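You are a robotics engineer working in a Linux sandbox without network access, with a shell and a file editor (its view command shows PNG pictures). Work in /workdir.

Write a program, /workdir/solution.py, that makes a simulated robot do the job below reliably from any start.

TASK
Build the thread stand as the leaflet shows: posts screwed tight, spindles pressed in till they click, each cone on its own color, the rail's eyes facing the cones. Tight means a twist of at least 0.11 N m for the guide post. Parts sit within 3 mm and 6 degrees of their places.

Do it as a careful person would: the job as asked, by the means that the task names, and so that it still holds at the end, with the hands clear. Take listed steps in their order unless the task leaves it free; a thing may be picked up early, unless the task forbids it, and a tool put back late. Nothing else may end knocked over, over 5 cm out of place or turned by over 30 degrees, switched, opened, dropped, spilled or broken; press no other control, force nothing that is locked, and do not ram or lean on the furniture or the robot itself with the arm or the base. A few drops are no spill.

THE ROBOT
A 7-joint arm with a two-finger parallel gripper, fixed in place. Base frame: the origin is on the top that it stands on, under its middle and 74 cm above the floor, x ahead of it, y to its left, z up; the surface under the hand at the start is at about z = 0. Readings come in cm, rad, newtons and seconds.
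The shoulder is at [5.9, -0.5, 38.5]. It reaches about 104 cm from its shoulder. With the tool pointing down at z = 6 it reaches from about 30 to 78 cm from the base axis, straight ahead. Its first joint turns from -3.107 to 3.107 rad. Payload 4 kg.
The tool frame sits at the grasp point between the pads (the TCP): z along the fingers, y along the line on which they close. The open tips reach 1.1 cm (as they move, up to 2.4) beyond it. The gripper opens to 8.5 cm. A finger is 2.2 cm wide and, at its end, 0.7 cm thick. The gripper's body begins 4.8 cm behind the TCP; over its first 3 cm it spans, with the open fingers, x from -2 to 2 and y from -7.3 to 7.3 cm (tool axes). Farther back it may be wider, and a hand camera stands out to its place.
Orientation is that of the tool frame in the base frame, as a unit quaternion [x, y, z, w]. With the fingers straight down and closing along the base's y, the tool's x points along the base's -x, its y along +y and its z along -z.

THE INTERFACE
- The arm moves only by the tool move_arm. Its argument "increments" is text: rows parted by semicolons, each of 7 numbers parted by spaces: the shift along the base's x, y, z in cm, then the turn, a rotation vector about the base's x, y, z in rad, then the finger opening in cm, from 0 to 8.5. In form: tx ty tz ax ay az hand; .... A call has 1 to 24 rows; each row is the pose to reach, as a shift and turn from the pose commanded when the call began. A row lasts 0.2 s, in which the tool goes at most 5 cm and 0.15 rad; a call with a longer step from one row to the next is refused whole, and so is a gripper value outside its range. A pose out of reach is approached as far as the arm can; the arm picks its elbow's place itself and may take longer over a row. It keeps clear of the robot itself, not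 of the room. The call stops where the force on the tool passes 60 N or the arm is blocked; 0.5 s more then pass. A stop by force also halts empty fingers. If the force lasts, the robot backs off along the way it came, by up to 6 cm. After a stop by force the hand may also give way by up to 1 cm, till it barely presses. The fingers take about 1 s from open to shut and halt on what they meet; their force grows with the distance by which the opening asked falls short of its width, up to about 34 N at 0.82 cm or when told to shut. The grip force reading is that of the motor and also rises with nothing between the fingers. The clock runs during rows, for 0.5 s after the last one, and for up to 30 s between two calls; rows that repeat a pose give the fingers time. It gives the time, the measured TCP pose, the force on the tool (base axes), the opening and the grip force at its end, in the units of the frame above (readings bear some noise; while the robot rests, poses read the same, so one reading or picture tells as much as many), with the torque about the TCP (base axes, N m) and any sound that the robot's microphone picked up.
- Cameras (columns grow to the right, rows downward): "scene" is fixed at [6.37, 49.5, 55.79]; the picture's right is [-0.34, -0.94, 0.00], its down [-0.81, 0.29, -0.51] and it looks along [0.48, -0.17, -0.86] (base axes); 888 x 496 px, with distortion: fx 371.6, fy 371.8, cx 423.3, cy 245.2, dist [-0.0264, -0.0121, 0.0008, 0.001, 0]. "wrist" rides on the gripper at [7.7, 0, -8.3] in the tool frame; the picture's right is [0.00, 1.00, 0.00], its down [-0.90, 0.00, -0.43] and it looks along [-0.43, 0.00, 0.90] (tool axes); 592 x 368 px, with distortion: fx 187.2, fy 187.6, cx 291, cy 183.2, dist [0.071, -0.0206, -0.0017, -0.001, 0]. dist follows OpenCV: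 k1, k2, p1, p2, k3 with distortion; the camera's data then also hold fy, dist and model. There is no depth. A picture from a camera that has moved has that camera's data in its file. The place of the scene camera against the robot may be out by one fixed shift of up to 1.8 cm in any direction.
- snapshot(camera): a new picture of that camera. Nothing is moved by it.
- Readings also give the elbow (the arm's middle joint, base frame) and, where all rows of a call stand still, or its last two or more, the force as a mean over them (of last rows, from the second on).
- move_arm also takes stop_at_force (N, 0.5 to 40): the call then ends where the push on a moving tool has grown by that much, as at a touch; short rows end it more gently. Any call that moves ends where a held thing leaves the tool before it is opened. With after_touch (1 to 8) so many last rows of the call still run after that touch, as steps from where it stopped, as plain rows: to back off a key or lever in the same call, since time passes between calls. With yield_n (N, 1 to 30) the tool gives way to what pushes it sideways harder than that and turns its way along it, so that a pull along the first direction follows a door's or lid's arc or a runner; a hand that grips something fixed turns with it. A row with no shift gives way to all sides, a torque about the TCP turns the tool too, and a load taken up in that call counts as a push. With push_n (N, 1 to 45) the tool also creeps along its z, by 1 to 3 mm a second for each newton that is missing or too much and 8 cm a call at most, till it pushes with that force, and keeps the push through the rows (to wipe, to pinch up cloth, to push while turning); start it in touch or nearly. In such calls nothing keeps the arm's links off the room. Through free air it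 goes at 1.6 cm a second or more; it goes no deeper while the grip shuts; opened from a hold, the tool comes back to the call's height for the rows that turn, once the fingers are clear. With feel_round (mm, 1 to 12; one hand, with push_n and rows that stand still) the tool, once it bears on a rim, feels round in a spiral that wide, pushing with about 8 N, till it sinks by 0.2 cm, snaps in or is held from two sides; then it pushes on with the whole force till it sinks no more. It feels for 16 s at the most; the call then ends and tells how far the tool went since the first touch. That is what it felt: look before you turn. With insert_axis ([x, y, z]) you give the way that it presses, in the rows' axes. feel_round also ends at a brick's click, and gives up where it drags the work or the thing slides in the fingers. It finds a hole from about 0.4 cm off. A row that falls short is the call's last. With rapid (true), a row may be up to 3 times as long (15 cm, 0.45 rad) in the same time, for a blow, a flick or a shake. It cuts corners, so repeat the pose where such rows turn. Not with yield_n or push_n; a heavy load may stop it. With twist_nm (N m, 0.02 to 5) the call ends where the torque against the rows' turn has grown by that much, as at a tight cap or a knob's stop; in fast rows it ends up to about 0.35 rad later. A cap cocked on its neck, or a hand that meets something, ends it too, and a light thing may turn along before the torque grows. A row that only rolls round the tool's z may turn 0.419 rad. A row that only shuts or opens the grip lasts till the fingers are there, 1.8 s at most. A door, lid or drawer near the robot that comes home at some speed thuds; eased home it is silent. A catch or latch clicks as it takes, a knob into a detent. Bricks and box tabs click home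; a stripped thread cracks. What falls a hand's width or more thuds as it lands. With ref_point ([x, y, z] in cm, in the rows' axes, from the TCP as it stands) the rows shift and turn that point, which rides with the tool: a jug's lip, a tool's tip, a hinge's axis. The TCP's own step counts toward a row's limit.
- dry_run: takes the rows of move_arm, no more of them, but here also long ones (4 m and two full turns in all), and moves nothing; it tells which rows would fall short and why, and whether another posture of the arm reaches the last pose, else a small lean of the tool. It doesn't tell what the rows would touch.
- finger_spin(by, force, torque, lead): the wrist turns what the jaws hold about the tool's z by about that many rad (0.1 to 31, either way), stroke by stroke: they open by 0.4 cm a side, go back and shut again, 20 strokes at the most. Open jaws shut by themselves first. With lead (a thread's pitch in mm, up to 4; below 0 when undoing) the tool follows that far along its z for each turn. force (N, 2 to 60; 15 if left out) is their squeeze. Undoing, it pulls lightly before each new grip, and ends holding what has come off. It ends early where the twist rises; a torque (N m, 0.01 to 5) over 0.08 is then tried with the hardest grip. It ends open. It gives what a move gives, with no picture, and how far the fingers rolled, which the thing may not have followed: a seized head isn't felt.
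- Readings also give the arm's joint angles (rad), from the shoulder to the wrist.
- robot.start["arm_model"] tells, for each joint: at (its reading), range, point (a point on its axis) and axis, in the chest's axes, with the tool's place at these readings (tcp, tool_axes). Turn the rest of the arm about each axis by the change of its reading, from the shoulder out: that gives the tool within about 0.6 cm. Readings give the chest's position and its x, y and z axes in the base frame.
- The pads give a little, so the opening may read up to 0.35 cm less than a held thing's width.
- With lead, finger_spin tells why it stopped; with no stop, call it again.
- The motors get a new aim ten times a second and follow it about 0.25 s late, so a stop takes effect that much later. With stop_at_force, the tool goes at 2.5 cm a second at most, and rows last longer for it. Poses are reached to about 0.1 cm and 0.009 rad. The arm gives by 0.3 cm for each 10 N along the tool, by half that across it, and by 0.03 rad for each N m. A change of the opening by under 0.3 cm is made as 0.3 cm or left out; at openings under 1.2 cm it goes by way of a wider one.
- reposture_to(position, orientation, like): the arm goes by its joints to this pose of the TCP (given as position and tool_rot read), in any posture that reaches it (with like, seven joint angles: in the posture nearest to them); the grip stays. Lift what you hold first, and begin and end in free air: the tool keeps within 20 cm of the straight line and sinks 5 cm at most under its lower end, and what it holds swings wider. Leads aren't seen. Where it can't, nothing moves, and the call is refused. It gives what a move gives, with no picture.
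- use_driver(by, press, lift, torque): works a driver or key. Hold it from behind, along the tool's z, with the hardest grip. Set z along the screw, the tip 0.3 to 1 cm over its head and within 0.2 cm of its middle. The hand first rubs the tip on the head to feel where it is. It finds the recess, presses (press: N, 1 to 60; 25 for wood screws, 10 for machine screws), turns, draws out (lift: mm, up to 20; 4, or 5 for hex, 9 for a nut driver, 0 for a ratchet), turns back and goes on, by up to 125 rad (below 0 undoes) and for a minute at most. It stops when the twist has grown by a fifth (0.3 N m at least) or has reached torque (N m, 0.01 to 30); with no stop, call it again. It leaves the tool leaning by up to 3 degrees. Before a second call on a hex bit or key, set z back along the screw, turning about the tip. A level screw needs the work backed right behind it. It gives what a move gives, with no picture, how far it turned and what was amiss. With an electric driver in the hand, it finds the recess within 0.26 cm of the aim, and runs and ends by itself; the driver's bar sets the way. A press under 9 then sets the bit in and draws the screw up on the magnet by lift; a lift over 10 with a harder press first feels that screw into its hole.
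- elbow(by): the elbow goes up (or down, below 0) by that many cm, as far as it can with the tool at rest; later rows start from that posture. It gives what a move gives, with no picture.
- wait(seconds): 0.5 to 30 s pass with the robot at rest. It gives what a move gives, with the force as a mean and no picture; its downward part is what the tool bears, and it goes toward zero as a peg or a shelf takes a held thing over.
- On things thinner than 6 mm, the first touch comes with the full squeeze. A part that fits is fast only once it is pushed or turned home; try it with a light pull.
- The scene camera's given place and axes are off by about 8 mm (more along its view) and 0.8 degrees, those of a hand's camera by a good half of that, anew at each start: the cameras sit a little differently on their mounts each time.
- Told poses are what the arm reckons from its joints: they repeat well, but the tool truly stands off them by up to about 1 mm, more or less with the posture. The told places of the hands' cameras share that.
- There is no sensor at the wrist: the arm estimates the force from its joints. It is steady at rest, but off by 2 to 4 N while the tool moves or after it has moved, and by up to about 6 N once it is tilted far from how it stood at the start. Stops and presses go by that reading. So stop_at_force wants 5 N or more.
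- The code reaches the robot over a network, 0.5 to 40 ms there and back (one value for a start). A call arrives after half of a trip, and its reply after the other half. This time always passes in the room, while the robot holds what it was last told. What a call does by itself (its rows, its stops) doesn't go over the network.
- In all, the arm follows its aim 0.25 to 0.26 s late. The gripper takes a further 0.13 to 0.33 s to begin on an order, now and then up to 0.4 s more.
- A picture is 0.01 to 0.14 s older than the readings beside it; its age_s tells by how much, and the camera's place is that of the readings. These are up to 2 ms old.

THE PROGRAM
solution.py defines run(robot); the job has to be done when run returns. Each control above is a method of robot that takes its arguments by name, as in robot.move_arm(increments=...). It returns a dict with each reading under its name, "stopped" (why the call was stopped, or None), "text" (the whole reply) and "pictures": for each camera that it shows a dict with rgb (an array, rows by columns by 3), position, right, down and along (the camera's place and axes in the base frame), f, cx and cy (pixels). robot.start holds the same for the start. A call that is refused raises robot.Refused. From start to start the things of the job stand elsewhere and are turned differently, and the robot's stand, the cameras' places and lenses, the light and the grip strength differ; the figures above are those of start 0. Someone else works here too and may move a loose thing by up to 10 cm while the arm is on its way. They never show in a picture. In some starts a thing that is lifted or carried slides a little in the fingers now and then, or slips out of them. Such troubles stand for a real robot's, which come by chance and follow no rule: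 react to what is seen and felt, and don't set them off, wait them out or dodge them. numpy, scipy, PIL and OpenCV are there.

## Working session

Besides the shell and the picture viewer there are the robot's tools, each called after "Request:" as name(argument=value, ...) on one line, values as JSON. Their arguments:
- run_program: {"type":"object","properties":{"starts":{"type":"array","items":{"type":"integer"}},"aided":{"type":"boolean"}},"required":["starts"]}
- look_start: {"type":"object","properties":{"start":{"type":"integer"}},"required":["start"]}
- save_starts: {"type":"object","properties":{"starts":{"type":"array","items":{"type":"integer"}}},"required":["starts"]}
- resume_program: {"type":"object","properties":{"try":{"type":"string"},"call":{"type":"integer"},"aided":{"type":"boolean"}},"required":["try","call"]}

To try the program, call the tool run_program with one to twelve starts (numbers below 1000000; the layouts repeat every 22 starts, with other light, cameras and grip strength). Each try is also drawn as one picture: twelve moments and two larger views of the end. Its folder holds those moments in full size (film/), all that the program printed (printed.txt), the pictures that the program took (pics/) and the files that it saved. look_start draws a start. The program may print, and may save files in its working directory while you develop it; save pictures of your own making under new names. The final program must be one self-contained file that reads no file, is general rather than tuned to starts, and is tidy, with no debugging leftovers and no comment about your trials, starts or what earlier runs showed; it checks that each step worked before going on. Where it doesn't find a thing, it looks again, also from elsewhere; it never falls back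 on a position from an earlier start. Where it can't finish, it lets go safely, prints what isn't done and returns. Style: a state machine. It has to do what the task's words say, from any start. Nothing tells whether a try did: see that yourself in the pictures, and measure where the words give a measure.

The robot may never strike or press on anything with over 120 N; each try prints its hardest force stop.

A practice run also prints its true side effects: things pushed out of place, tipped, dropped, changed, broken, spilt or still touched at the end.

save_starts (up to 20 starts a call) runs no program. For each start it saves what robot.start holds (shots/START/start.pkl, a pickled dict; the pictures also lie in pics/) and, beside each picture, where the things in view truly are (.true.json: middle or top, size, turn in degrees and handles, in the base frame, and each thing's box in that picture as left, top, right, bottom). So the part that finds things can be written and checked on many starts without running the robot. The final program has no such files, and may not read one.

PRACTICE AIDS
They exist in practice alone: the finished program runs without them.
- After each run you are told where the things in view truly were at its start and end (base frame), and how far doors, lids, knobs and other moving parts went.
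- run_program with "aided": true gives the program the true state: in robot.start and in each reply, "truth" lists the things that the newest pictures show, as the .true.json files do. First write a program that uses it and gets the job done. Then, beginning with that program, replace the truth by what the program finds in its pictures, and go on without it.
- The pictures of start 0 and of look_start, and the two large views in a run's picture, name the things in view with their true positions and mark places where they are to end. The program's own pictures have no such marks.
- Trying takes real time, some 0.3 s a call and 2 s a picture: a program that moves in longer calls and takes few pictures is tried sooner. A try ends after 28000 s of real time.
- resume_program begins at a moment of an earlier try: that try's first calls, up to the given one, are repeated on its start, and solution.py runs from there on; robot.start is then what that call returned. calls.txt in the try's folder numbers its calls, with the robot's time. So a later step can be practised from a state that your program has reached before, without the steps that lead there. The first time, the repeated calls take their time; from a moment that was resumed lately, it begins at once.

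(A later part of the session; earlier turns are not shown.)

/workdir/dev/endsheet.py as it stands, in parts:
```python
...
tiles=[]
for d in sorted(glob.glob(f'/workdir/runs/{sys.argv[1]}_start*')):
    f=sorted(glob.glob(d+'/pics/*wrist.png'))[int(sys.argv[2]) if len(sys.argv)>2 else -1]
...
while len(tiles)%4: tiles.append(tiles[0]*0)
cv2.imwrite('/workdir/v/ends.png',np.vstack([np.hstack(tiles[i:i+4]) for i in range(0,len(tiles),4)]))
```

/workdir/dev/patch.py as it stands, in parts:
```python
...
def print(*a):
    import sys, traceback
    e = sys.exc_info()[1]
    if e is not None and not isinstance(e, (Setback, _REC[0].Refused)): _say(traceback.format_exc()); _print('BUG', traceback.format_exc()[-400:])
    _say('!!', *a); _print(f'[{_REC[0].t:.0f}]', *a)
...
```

Request:
run_program(starts=[4405,4406,4407,4408,4409,4410,4411,4412,4413,4414,4415,4416], aided=false)

```text
start 4405: the program ran to its end; ended at 740 s after 340 calls; force stops 0; side effects: none; picture: runs/028_start4405/film.png
truly, at the start (base frame, cm): thread stand base middle [40.4, 43.0, 3.2], turned 135.0 degrees; quilting cone middle [21.9, 84.9, 6.0], turned -129.0 degrees; quilting cone middle [19.2, 48.0, 6.0], turned 109.0 degrees; quilting cone middle [36.1, 72.3, 6.0], turned -151.0 degrees; thread guide rail middle [51.8, 54.2, 2.0], turned 135.0 degrees; round pincushion middle [44.6, 70.8, 3.4], turned 144.0 degrees; cone spindle middle [65.4, 32.6, 5.6], turned -45.0 degrees; cone spindle middle [60.1, 27.3, 5.6], turned -45.0 degrees; cone spindle middle [54.7, 22.0, 5.6], turned -45.0 degrees; guide post middle [67.5, 22.0, 9.3], turned -45.0 degrees; guide post middle [61.0, 15.6, 9.3], turned -45.0 degrees; thread stand leaflet middle [14.4, 28.8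, 13.3], turned 129.0 degrees; thread stand project board middle [43.6, 46.2, 1.4], turned 135.0 degrees
truly, at the end (base frame, cm): thread stand base middle [40.3, 42.8, 3.2], turned 135.0 degrees; quilting cone middle [50.1, 36.5, 8.6], turned 96.0 degrees; quilting cone middle [44.3, 42.3, 8.6], turned 95.0 degrees; quilting cone middle [38.6, 48.1, 8.6], turned -120.0 degrees; thread guide rail middle [40.3, 38.0, 19.1], turned 135.0 degrees; round pincushion middle [32.6, 53.3, 6.0], turned 102.0 degrees; cone spindle middle [50.2, 36.4, 6.8], turned -22.0 degrees; cone spindle middle [38.6, 48.0, 6.8], turned -15.0 degrees; guide post middle [32.2, 44.4, 11.9], turned 1.0 degrees; guide post middle [46.7, 30.1, 11.9], turned -30.0 degrees; thread stand project board middle [43.6, 46.2, 1.4], turned 135.0 degrees; thread stand leaflet middle [14.4, 28.8, 13.3], turned 129.0 degrees
another part is not where it was
the spindle is not seen where it was
the pink cone is not in its seat
the blue cone is not in its seat
The thread stand is built.

start 4406: the program ran to its end; ended at 641 s after 246 calls; force stops 0; side effects: none; picture: runs/028_start4406/film.png
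truly, at the start (base frame, cm): thread stand base middle [42.8, 38.2, 3.2], turned -41.0 degrees; quilting cone middle [17.9, 52.1, 6.0], turned -163.0 degrees; quilting cone middle [24.6, 60.5, 6.0], turned 70.0 degrees; quilting cone middle [40.3, 59.1, 6.0], turned 38.0 degrees; thread guide rail middle [58.2, 48.8, 2.0], turned 106.0 degrees; round pincushion middle [24.7, 75.1, 3.4], turned -166.0 degrees; cone spindle middle [67.5, 30.8, 5.6], turned -45.0 degrees; cone spindle middle [62.2, 25.5, 5.6], turned -45.0 degrees; cone spindle middle [56.9, 20.2, 5.6], turned -45.0 degrees; guide post middle [69.6, 20.2, 9.3], turned -45.0 degrees; guide post middle [63.3, 13.8, 9.3], turned -45.0 degrees; red cloth weight middle [30.0, -17.7, 5.0], turned -45.0 degrees; folded baby t-shirt middle [27.7, -20.0, 3.0], turned -44.0 degrees; blue cloth weight middle [24.9, -22.8, 5.0], turned -45.0 degrees; dress form middle [58.0, -43.8, 42.4], turned to -0.0 degrees (shut 0.0, open 360.0); folded baby t-shirt middle [28.1, -20.4, 1.0], turned -46.0 degrees
truly, at the end (base frame, cm): thread stand base middle [42.9, 38.2, 3.2], turned -41.0 degrees; quilting cone middle [32.6, 43.8, 8.6], turned -178.0 degrees; quilting cone middle [38.7, 38.4, 8.6], turned 6.0 degrees; quilting cone middle [44.9, 33.1, 8.6], turned 22.0 degrees; thread guide rail middle [42.7, 42.9, 19.1], turned -41.0 degrees; round pincushion middle [51.1, 28.2, 6.0], turned 69.0 degrees; guide post middle [35.6, 50.5, 11.9], turned 0.0 degrees; guide post middle [51.0, 37.0, 11.9], turned -15.0 degrees; thread stand project board middle [45.6, 44.2, 1.4], turned 135.0 degrees; thread stand leaflet middle [16.8, 25.9, 13.3], turned 142.0 degrees
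truly, parts that move: dress form turns from 0 (shut) to 360 (open) degrees: -0 at the start, -0 to -0 on the way, -0 at the end
The thread stand is built.

start 4407: the program ran to its end; ended at 613 s after 249 calls; force stops 0; side effects: none; picture: runs/028_start4407/film.png
truly, at the start (base frame, cm): thread stand base middle [38.7, 41.7, 3.2], turned 134.0 degrees; quilting cone middle [11.2, 70.2, 6.0], turned 125.0 degrees; quilting cone middle [23.7, 67.1, 6.0], turned 17.0 degrees; quilting cone middle [41.5, 68.8, 6.0], turned 75.0 degrees; thread guide rail middle [51.8, 53.2, 2.0], turned -26.0 degrees; round pincushion middle [29.4, 82.9, 3.4], turned -10.0 degrees; cone spindle middle [64.0, 34.3, 5.6], turned -45.0 degrees; cone spindle middle [58.7, 29.0, 5.6], turned -45.0 degrees; cone spindle middle [53.4, 23.7, 5.6], turned -45.0 degrees; guide post middle [66.1, 23.7, 9.3], turned -45.0 degrees; guide post middle [59.7, 17.3, 9.3], turned -45.0 degrees; red cloth weight middle [26.5, -14.2, 5.0], turned -45.0 degrees
truly, at the end (base frame, cm): thread stand base middle [38.7, 41.7, 3.2], turned 134.0 degrees; quilting cone middle [48.5, 35.3, 8.6], turned 78.0 degrees; quilting cone middle [42.9, 41.1, 8.6], turned 3.0 degrees; quilting cone middle [37.0, 47.1, 8.6], turned 150.0 degrees; thread guide rail middle [38.5, 37.0, 19.1], turned 134.0 degrees; round pincushion middle [31.3, 52.3, 6.0], turned -99.0 degrees; guide post middle [30.7, 43.6, 11.9], turned 3.0 degrees; guide post middle [44.9, 28.9, 11.9], turned -29.0 degrees; thread stand project board middle [42.1, 47.7, 1.4], turned 135.0 degrees; thread stand leaflet middle [15.2, 25.7, 13.3], turned 126.0 degrees
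The thread stand is built.

start 4408: the program ran to its end; ended at 619 s after 259 calls; force stops 0; side effects: none; picture: runs/028_start4408/film.png
truly, at the start (base frame, cm): thread stand base middle [32.8, 45.2, 3.2], turned 136.0 degrees; quilting cone middle [8.4, 71.8, 6.0], turned -8.0 degrees; quilting cone middle [13.4, 49.3, 6.0], turned -127.0 degrees; quilting cone middle [27.9, 79.4, 6.0], turned 175.0 degrees; thread guide rail middle [42.9, 58.3, 2.0], turned 156.0 degrees; round pincushion middle [32.0, 70.7, 3.4], turned 116.0 degrees; cone spindle middle [58.0, 35.2, 5.6], turned -44.0 degrees; cone spindle middle [52.7, 29.9, 5.6], turned -44.0 degrees; cone spindle middle [47.5, 24.5, 5.6], turned -44.0 degrees; guide post middle [60.2, 24.6, 9.3], turned -44.0 degrees; guide post middle [53.9, 18.2, 9.3], turned -44.0 degrees; thread stand leaflet middle [17.2, 19.0, 13.3], turned 130.0 degrees; thread stand project board middle [35.9, 48.4, 1.4], turned 136.0 degrees
truly, at the end (base frame, cm): thread stand base middle [32.8, 45.2, 3.2], turned 136.0 degrees; quilting cone middle [42.7, 39.0, 8.6], turned -48.0 degrees; quilting cone middle [37.0, 44.8, 8.6], turned -172.0 degrees; quilting cone middle [30.9, 50.6, 8.6], turned -125.0 degrees; thread guide rail middle [32.7, 40.5, 19.1], turned 135.0 degrees; round pincushion middle [25.1, 55.7, 6.0], turned 132.0 degrees; guide post middle [24.7, 46.8, 11.9], turned -3.0 degrees; guide post middle [39.3, 32.5, 11.9], turned -29.0 degrees; thread stand project board middle [35.9, 48.4, 1.4], turned 136.0 degrees; thread stand leaflet middle [17.2, 19.0, 13.3], turned 130.0 degrees
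the pincushion is not seen where it was
The thread stand is built.

start 4409: the program ran to its end; ended at 627 s after 271 calls; force stops 0; side effects: none; picture: runs/028_start4409/film.png
truly, at the start (base frame, cm): thread stand base middle [37.1, 46.3, 3.2], turned 135.0 degrees; quilting cone middle [17.0, 50.7, 6.0], turned 132.0 degrees; quilting cone middle [33.8, 76.1, 6.0], turned -71.0 degrees; thread guide rail middle [47.9, 61.9, 2.0], turned -40.0 degrees; round pincushion middle [21.4, 62.2, 3.4], turned -144.0 degrees; cone spindle middle [62.2, 36.0, 5.6], turned -45.0 degrees; cone spindle middle [56.9, 30.7, 5.6], turned -45.0 degrees; cone spindle middle [51.6, 25.4, 5.6], turned -45.0 degrees; guide post middle [64.3, 25.4, 9.3], turned -45.0 degrees; guide post middle [57.9, 19.0, 9.3], turned -45.0 degrees; red cloth weight middle [26.5, -14.2, 5.0], turned -45.0 degrees
truly, at the end (base frame, cm): thread stand base middle [37.1, 46.2, 3.2], turned 134.0 degrees; quilting cone middle [46.9, 39.8, 8.6], turned 102.0 degrees; quilting cone middle [41.2, 45.7, 8.6], turned -25.0 degrees; quilting cone middle [35.2, 51.5, 8.6], turned -11.0 degrees; thread guide rail middle [36.9, 41.5, 19.1], turned 135.0 degrees; round pincushion middle [29.5, 56.8, 6.0], turned -158.0 degrees; cone spindle middle [46.9, 39.8, 6.8], turned -30.0 degrees; guide post middle [29.0, 48.0, 11.9], turned 0.0 degrees; guide post middle [43.3, 33.5, 11.9], turned -30.0 degrees; thread stand project board middle [40.3, 49.5, 1.4], turned 135.0 degrees; thread stand leaflet middle [16.4, 26.8, 13.3], turned 135.0 degrees
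The thread stand is built.

start 4410: the program ran to its end; ended at 614 s after 246 calls; force stops 0; side effects: none; picture: runs/028_start4410/film.png
truly, at the start (base frame, cm): thread stand base middle [39.4, 46.0, 3.2], turned 135.0 degrees; quilting cone middle [21.1, 85.5, 6.0], turned -86.0 degrees; quilting cone middle [18.9, 58.7, 6.0], turned -158.0 degrees; quilting cone middle [13.0, 73.9, 6.0], turned -46.0 degrees; thread guide rail middle [46.6, 57.8, 2.0], turned 138.0 degrees; round pincushion middle [30.5, 81.0, 3.4], turned 87.0 degrees; cone spindle middle [64.5, 35.7, 5.6], turned -45.0 degrees; cone spindle middle [59.1, 30.4, 5.6], turned -45.0 degrees; cone spindle middle [53.8, 25.2, 5.6], turned -45.0 degrees; guide post middle [66.6, 25.1, 9.3], turned -45.0 degrees; guide post middle [60.2, 18.8, 9.3], turned -45.0 degrees; thread stand leaflet middle [24.2, 20.0, 13.3], turned 136.0 degrees; thread stand project board middle [42.6, 49.2, 1.4], turned 135.0 degrees; red cloth weight middle [26.5, -14.2, 5.0], turned -45.0 degrees
truly, at the end (base frame, cm): thread stand base middle [39.4, 46.0, 3.2], turned 135.0 degrees; quilting cone middle [49.3, 39.6, 8.6], turned 94.0 degrees; quilting cone middle [43.4, 45.4, 8.6], turned 172.0 degrees; quilting cone middle [37.7, 51.4, 8.6], turned -1.0 degrees; thread guide rail middle [39.2, 41.3, 19.1], turned 135.0 degrees; round pincushion middle [31.7, 56.5, 6.0], turned 12.0 degrees; guide post middle [31.3, 47.8, 11.9], turned 3.0 degrees; guide post middle [45.7, 33.3, 11.9], turned -29.0 degrees; thread stand project board middle [42.6, 49.2, 1.4], turned 135.0 degrees; thread stand leaflet middle [24.2, 20.0, 13.3], turned 136.0 degrees
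The thread stand is built.

start 4411: the program ran to its end; ended at 671 s after 283 calls; force stops 0; side effects: none; picture: runs/028_start4411/film.png
truly, at the start (base frame, cm): thread stand base middle [47.3, 31.6, 3.2], turned 122.0 degrees; quilting cone middle [27.3, 70.5, 6.0], turned 61.0 degrees; quilting cone middle [23.4, 45.1, 6.0], turned -7.0 degrees; quilting cone middle [12.2, 73.9, 2.2], turned 37.0 degrees; thread guide rail middle [55.6, 45.1, 2.0], turned 135.0 degrees; round pincushion middle [36.4, 73.0, 3.4], turned 73.0 degrees; cone spindle middle [69.6, 23.7, 5.6], turned -45.0 degrees; cone spindle middle [64.3, 18.3, 5.6], turned -45.0 degrees; cone spindle middle [59.0, 13.0, 5.6], turned -45.0 degrees; guide post middle [71.8, 13.1, 9.3], turned -45.0 degrees; guide post middle [65.4, 6.7, 9.3], turned -45.0 degrees; thread stand project board middle [47.6, 37.0, 1.4], turned 135.0 degrees; thread stand leaflet middle [26.5, 14.0, 13.3], turned 135.0 degrees
truly, at the end (base frame, cm): thread stand base middle [47.3, 31.6, 3.2], turned 122.0 degrees; quilting cone middle [55.5, 23.1, 8.6], turned -28.0 degrees; quilting cone middle [51.2, 30.0, 8.6], turned -36.0 degrees; quilting cone middle [46.9, 37.0, 8.6], turned -165.0 degrees; thread guide rail middle [46.2, 26.9, 19.1], turned 122.0 degrees; round pincushion middle [42.2, 43.4, 6.0], turned -2.0 degrees; cone spindle middle [55.6, 23.2, 6.8], turned -29.0 degrees; guide post middle [39.8, 35.0, 11.9], turned -15.0 degrees; guide post middle [50.7, 17.8, 11.9], turned -28.0 degrees; thread stand project board middle [47.6, 37.0, 1.4], turned 135.0 degrees; thread stand leaflet middle [26.5, 14.0, 13.3], turned 135.0 degrees
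The thread stand is built.

start 4412: the program ran to its end; ended at 603 s after 246 calls; force stops 0; side effects: none; picture: runs/028_start4412/film.png
truly, at the start (base frame, cm): thread stand base middle [33.2, 44.6, 3.2], turned 134.0 degrees; quilting cone middle [29.7, 70.1, 6.0], turned -140.0 degrees; quilting cone middle [27.6, 79.1, 6.0], turned -166.0 degrees; quilting cone middle [22.4, 65.3, 6.0], turned -87.0 degrees; thread guide rail middle [39.0, 56.8, 2.0], turned -55.0 degrees; round pincushion middle [9.2, 52.8, 3.4], turned -41.0 degrees; cone spindle middle [58.1, 34.0, 5.6], turned -46.0 degrees; cone spindle middle [52.8, 28.8, 5.6], turned -46.0 degrees; cone spindle middle [47.4, 23.6, 5.6], turned -46.0 degrees; guide post middle [60.1, 23.4, 9.3], turned -46.0 degrees; guide post middle [53.7, 17.1, 9.3], turned -46.0 degrees; thread stand project board middle [36.4, 47.7, 1.4], turned 134.0 degrees; thread stand leaflet middle [17.9, 20.8, 13.3], turned 132.0 degrees
truly, at the end (base frame, cm): thread stand base middle [33.2, 44.6, 3.2], turned 134.0 degrees; quilting cone middle [42.9, 38.1, 8.6], turned -81.0 degrees; quilting cone middle [37.3, 43.9, 8.6], turned 135.0 degrees; quilting cone middle [31.5, 49.9, 8.6], turned -103.0 degrees; thread guide rail middle [33.1, 39.8, 19.1], turned 134.0 degrees; round pincushion middle [25.7, 55.2, 6.0], turned -56.0 degrees; cone spindle middle [43.0, 38.1, 6.8], turned -30.0 degrees; guide post middle [25.1, 46.4, 11.9], turned -1.0 degrees; guide post middle [39.3, 31.8, 11.9], turned -30.0 degrees; thread stand project board middle [36.4, 47.7, 1.4], turned 134.0 degrees; thread stand leaflet middle [17.9, 20.8, 13.3], turned 132.0 degrees
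The thread stand is built.

start 4413: the program ran to its end; ended at 618 s after 245 calls; force stops 0; side effects: none; picture: runs/028_start4413/film.png
truly, at the start (base frame, cm): thread stand base middle [43.2, 41.0, 3.2], turned 136.0 degrees; quilting cone middle [18.2, 71.0, 6.0], turned -179.0 degrees; quilting cone middle [33.1, 80.9, 6.0], turned 64.0 degrees; quilting cone middle [46.5, 53.4, 6.0], turned -153.0 degrees; thread guide rail middle [60.4, 42.8, 2.0], turned -39.0 degrees; round pincushion middle [24.4, 75.7, 3.4], turned 141.0 degrees; cone spindle middle [68.4, 31.0, 5.6], turned -44.0 degrees; cone spindle middle [63.2, 25.6, 5.6], turned -44.0 degrees; cone spindle middle [58.0, 20.3, 5.6], turned -44.0 degrees; guide post middle [70.7, 20.4, 9.3], turned -44.0 degrees; guide post middle [64.4, 14.0, 9.3], turned -44.0 degrees; thread stand leaflet middle [25.0, 19.9, 13.3], turned 131.0 degrees; thread stand project board middle [46.4, 44.2, 1.4], turned 136.0 degrees
truly, at the end (base frame, cm): thread stand base middle [43.1, 40.9, 3.2], turned 136.0 degrees; quilting cone middle [53.1, 34.7, 8.6], turned 137.0 degrees; quilting cone middle [47.4, 40.4, 8.6], turned -25.0 degrees; quilting cone middle [41.4, 46.1, 8.6], turned -151.0 degrees; thread guide rail middle [43.1, 36.1, 19.1], turned 136.0 degrees; round pincushion middle [35.3, 51.2, 6.0], turned 102.0 degrees; guide post middle [35.0, 42.4, 11.9], turned 1.0 degrees; guide post middle [49.8, 28.3, 11.9], turned -28.0 degrees; thread stand project board middle [46.4, 44.2, 1.4], turned 136.0 degrees; thread stand leaflet middle [25.0, 19.9, 13.3], turned 131.0 degrees
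The thread stand is built.

start 4414: the program ran to its end; ended at 623 s after 262 calls; force stops 0; side effects: none; picture: runs/028_start4414/film.png
truly, at the start (base frame, cm): thread stand base middle [40.9, 36.8, 3.2], turned 129.0 degrees; quilting cone middle [15.0, 64.5, 6.0], turned -73.0 degrees; quilting cone middle [24.5, 55.9, 6.0], turned 168.0 degrees; quilting cone middle [18.8, 82.3, 6.0], turned 24.0 degrees; thread guide rail middle [49.6, 51.0, 2.0], turned 135.0 degrees; round pincushion middle [22.7, 68.0, 3.4], turned -128.0 degrees; cone spindle middle [63.2, 29.3, 5.6], turned -45.0 degrees; cone spindle middle [57.9, 24.0, 5.6], turned -45.0 degrees; cone spindle middle [52.5, 18.8, 5.6], turned -45.0 degrees; guide post middle [65.2, 18.7, 9.3], turned -45.0 degrees; guide post middle [58.8, 12.3, 9.3], turned -45.0 degrees; thread stand project board middle [41.4, 42.9, 1.4], turned 135.0 degrees; thread stand leaflet middle [13.6, 22.0, 13.3], turned 136.0 degrees
truly, at the end (base frame, cm): thread stand base middle [40.9, 36.8, 3.2], turned 129.0 degrees; quilting cone middle [50.0, 29.3, 8.6], turned -118.0 degrees; quilting cone middle [44.9, 35.7, 8.6], turned 153.0 degrees; quilting cone middle [39.8, 42.1, 8.6], turned 78.0 degrees; thread guide rail middle [40.2, 32.1, 19.1], turned 129.0 degrees; round pincushion middle [34.4, 48.1, 6.0], turned -142.0 degrees; guide post middle [33.1, 39.3, 11.9], turned 1.0 degrees; guide post middle [45.8, 23.4, 11.9], turned -30.0 degrees; thread stand project board middle [41.4, 42.9, 1.4], turned 135.0 degrees; thread stand leaflet middle [13.6, 22.0, 13.3], turned 136.0 degrees
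The thread stand is built.

start 4415: the program ran to its end; ended at 680 s after 304 calls; force stops 0; side effects: none; picture: runs/028_start4415/film.png
truly, at the start (base frame, cm): thread stand base middle [46.1, 40.0, 3.2], turned 122.0 degrees; quilting cone middle [30.5, 66.2, 6.0], turned -156.0 degrees; quilting cone middle [19.6, 48.0, 6.0], turned -173.0 degrees; quilting cone middle [34.0, 80.7, 6.0], turned -126.0 degrees; thread guide rail middle [49.5, 61.6, 2.0], turned -46.0 degrees; round pincushion middle [13.3, 63.6, 3.4], turned -163.0 degrees; cone spindle middle [67.5, 30.8, 5.6], turned -45.0 degrees; cone spindle middle [62.2, 25.5, 5.6], turned -45.0 degrees; cone spindle middle [56.9, 20.2, 5.6], turned -45.0 degrees; guide post middle [69.6, 20.2, 9.3], turned -45.0 degrees; guide post middle [63.3, 13.8, 9.3], turned -45.0 degrees; thread stand leaflet middle [16.8, 26.9, 13.3], turned 134.0 degrees; thread stand project board middle [45.6, 44.2, 1.4], turned 135.0 degrees
truly, at the end (base frame, cm): thread stand base middle [46.1, 40.0, 3.2], turned 122.0 degrees; quilting cone middle [54.2, 31.6, 8.6], turned 174.0 degrees; quilting cone middle [49.9, 38.5, 8.6], turned 173.0 degrees; quilting cone middle [45.6, 45.6, 8.6], turned -82.0 degrees; thread guide rail middle [44.9, 35.3, 19.1], turned 122.0 degrees; round pincushion middle [40.9, 51.9, 6.0], turned -178.0 degrees; cone spindle middle [54.4, 31.6, 6.8], turned -30.0 degrees; guide post middle [38.6, 43.4, 11.9], turned 0.0 degrees; guide post middle [49.5, 26.2, 11.9], turned -30.0 degrees; thread stand project board middle [45.6, 44.2, 1.4], turned 135.0 degrees; thread stand leaflet middle [16.8, 26.9, 13.3], turned 134.0 degrees
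the blue cone is not in its seat
The thread stand is built.

start 4416: the program ran to its end; ended at 638 s after 275 calls; force stops 0; side effects: none; picture: runs/028_start4416/film.png
truly, at the start (base frame, cm): thread stand base middle [37.8, 40.2, 3.2], turned 135.0 degrees; quilting cone middle [16.3, 77.3, 6.0], turned -70.0 degrees; quilting cone middle [33.9, 60.3, 6.0], turned 36.0 degrees; quilting cone middle [10.1, 59.6, 6.0], turned -8.0 degrees; thread guide rail middle [40.5, 66.7, 2.0], turned 137.0 degrees; round pincushion middle [21.8, 57.8, 3.4], turned -76.0 degrees; cone spindle middle [62.8, 29.9, 5.6], turned -45.0 degrees; cone spindle middle [57.5, 24.6, 5.6], turned -45.0 degrees; cone spindle middle [52.2, 19.3, 5.6], turned -45.0 degrees; guide post middle [64.9, 19.3, 9.3], turned -45.0 degrees; guide post middle [58.6, 12.9, 9.3], turned -45.0 degrees; thread stand leaflet middle [16.7, 20.7, 13.3], turned 136.0 degrees; thread stand project board middle [40.9, 43.4, 1.4], turned 135.0 degrees
truly, at the end (base frame, cm): thread stand base middle [37.8, 40.2, 3.2], turned 135.0 degrees; quilting cone middle [47.6, 33.8, 8.6], turned 171.0 degrees; quilting cone middle [41.8, 39.6, 8.6], turned 21.0 degrees; quilting cone middle [36.0, 45.3, 8.6], turned -38.0 degrees; thread guide rail middle [37.6, 35.4, 19.1], turned 135.0 degrees; round pincushion middle [30.1, 50.7, 6.0], turned -76.0 degrees; guide post middle [29.7, 41.9, 11.9], turned 1.0 degrees; guide post middle [44.1, 27.4, 11.9], turned -29.0 degrees; thread stand project board middle [40.9, 43.4, 1.4], turned 135.0 degrees; thread stand leaflet middle [16.7, 20.7, 13.3], turned 136.0 degrees
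The thread stand is built.
```

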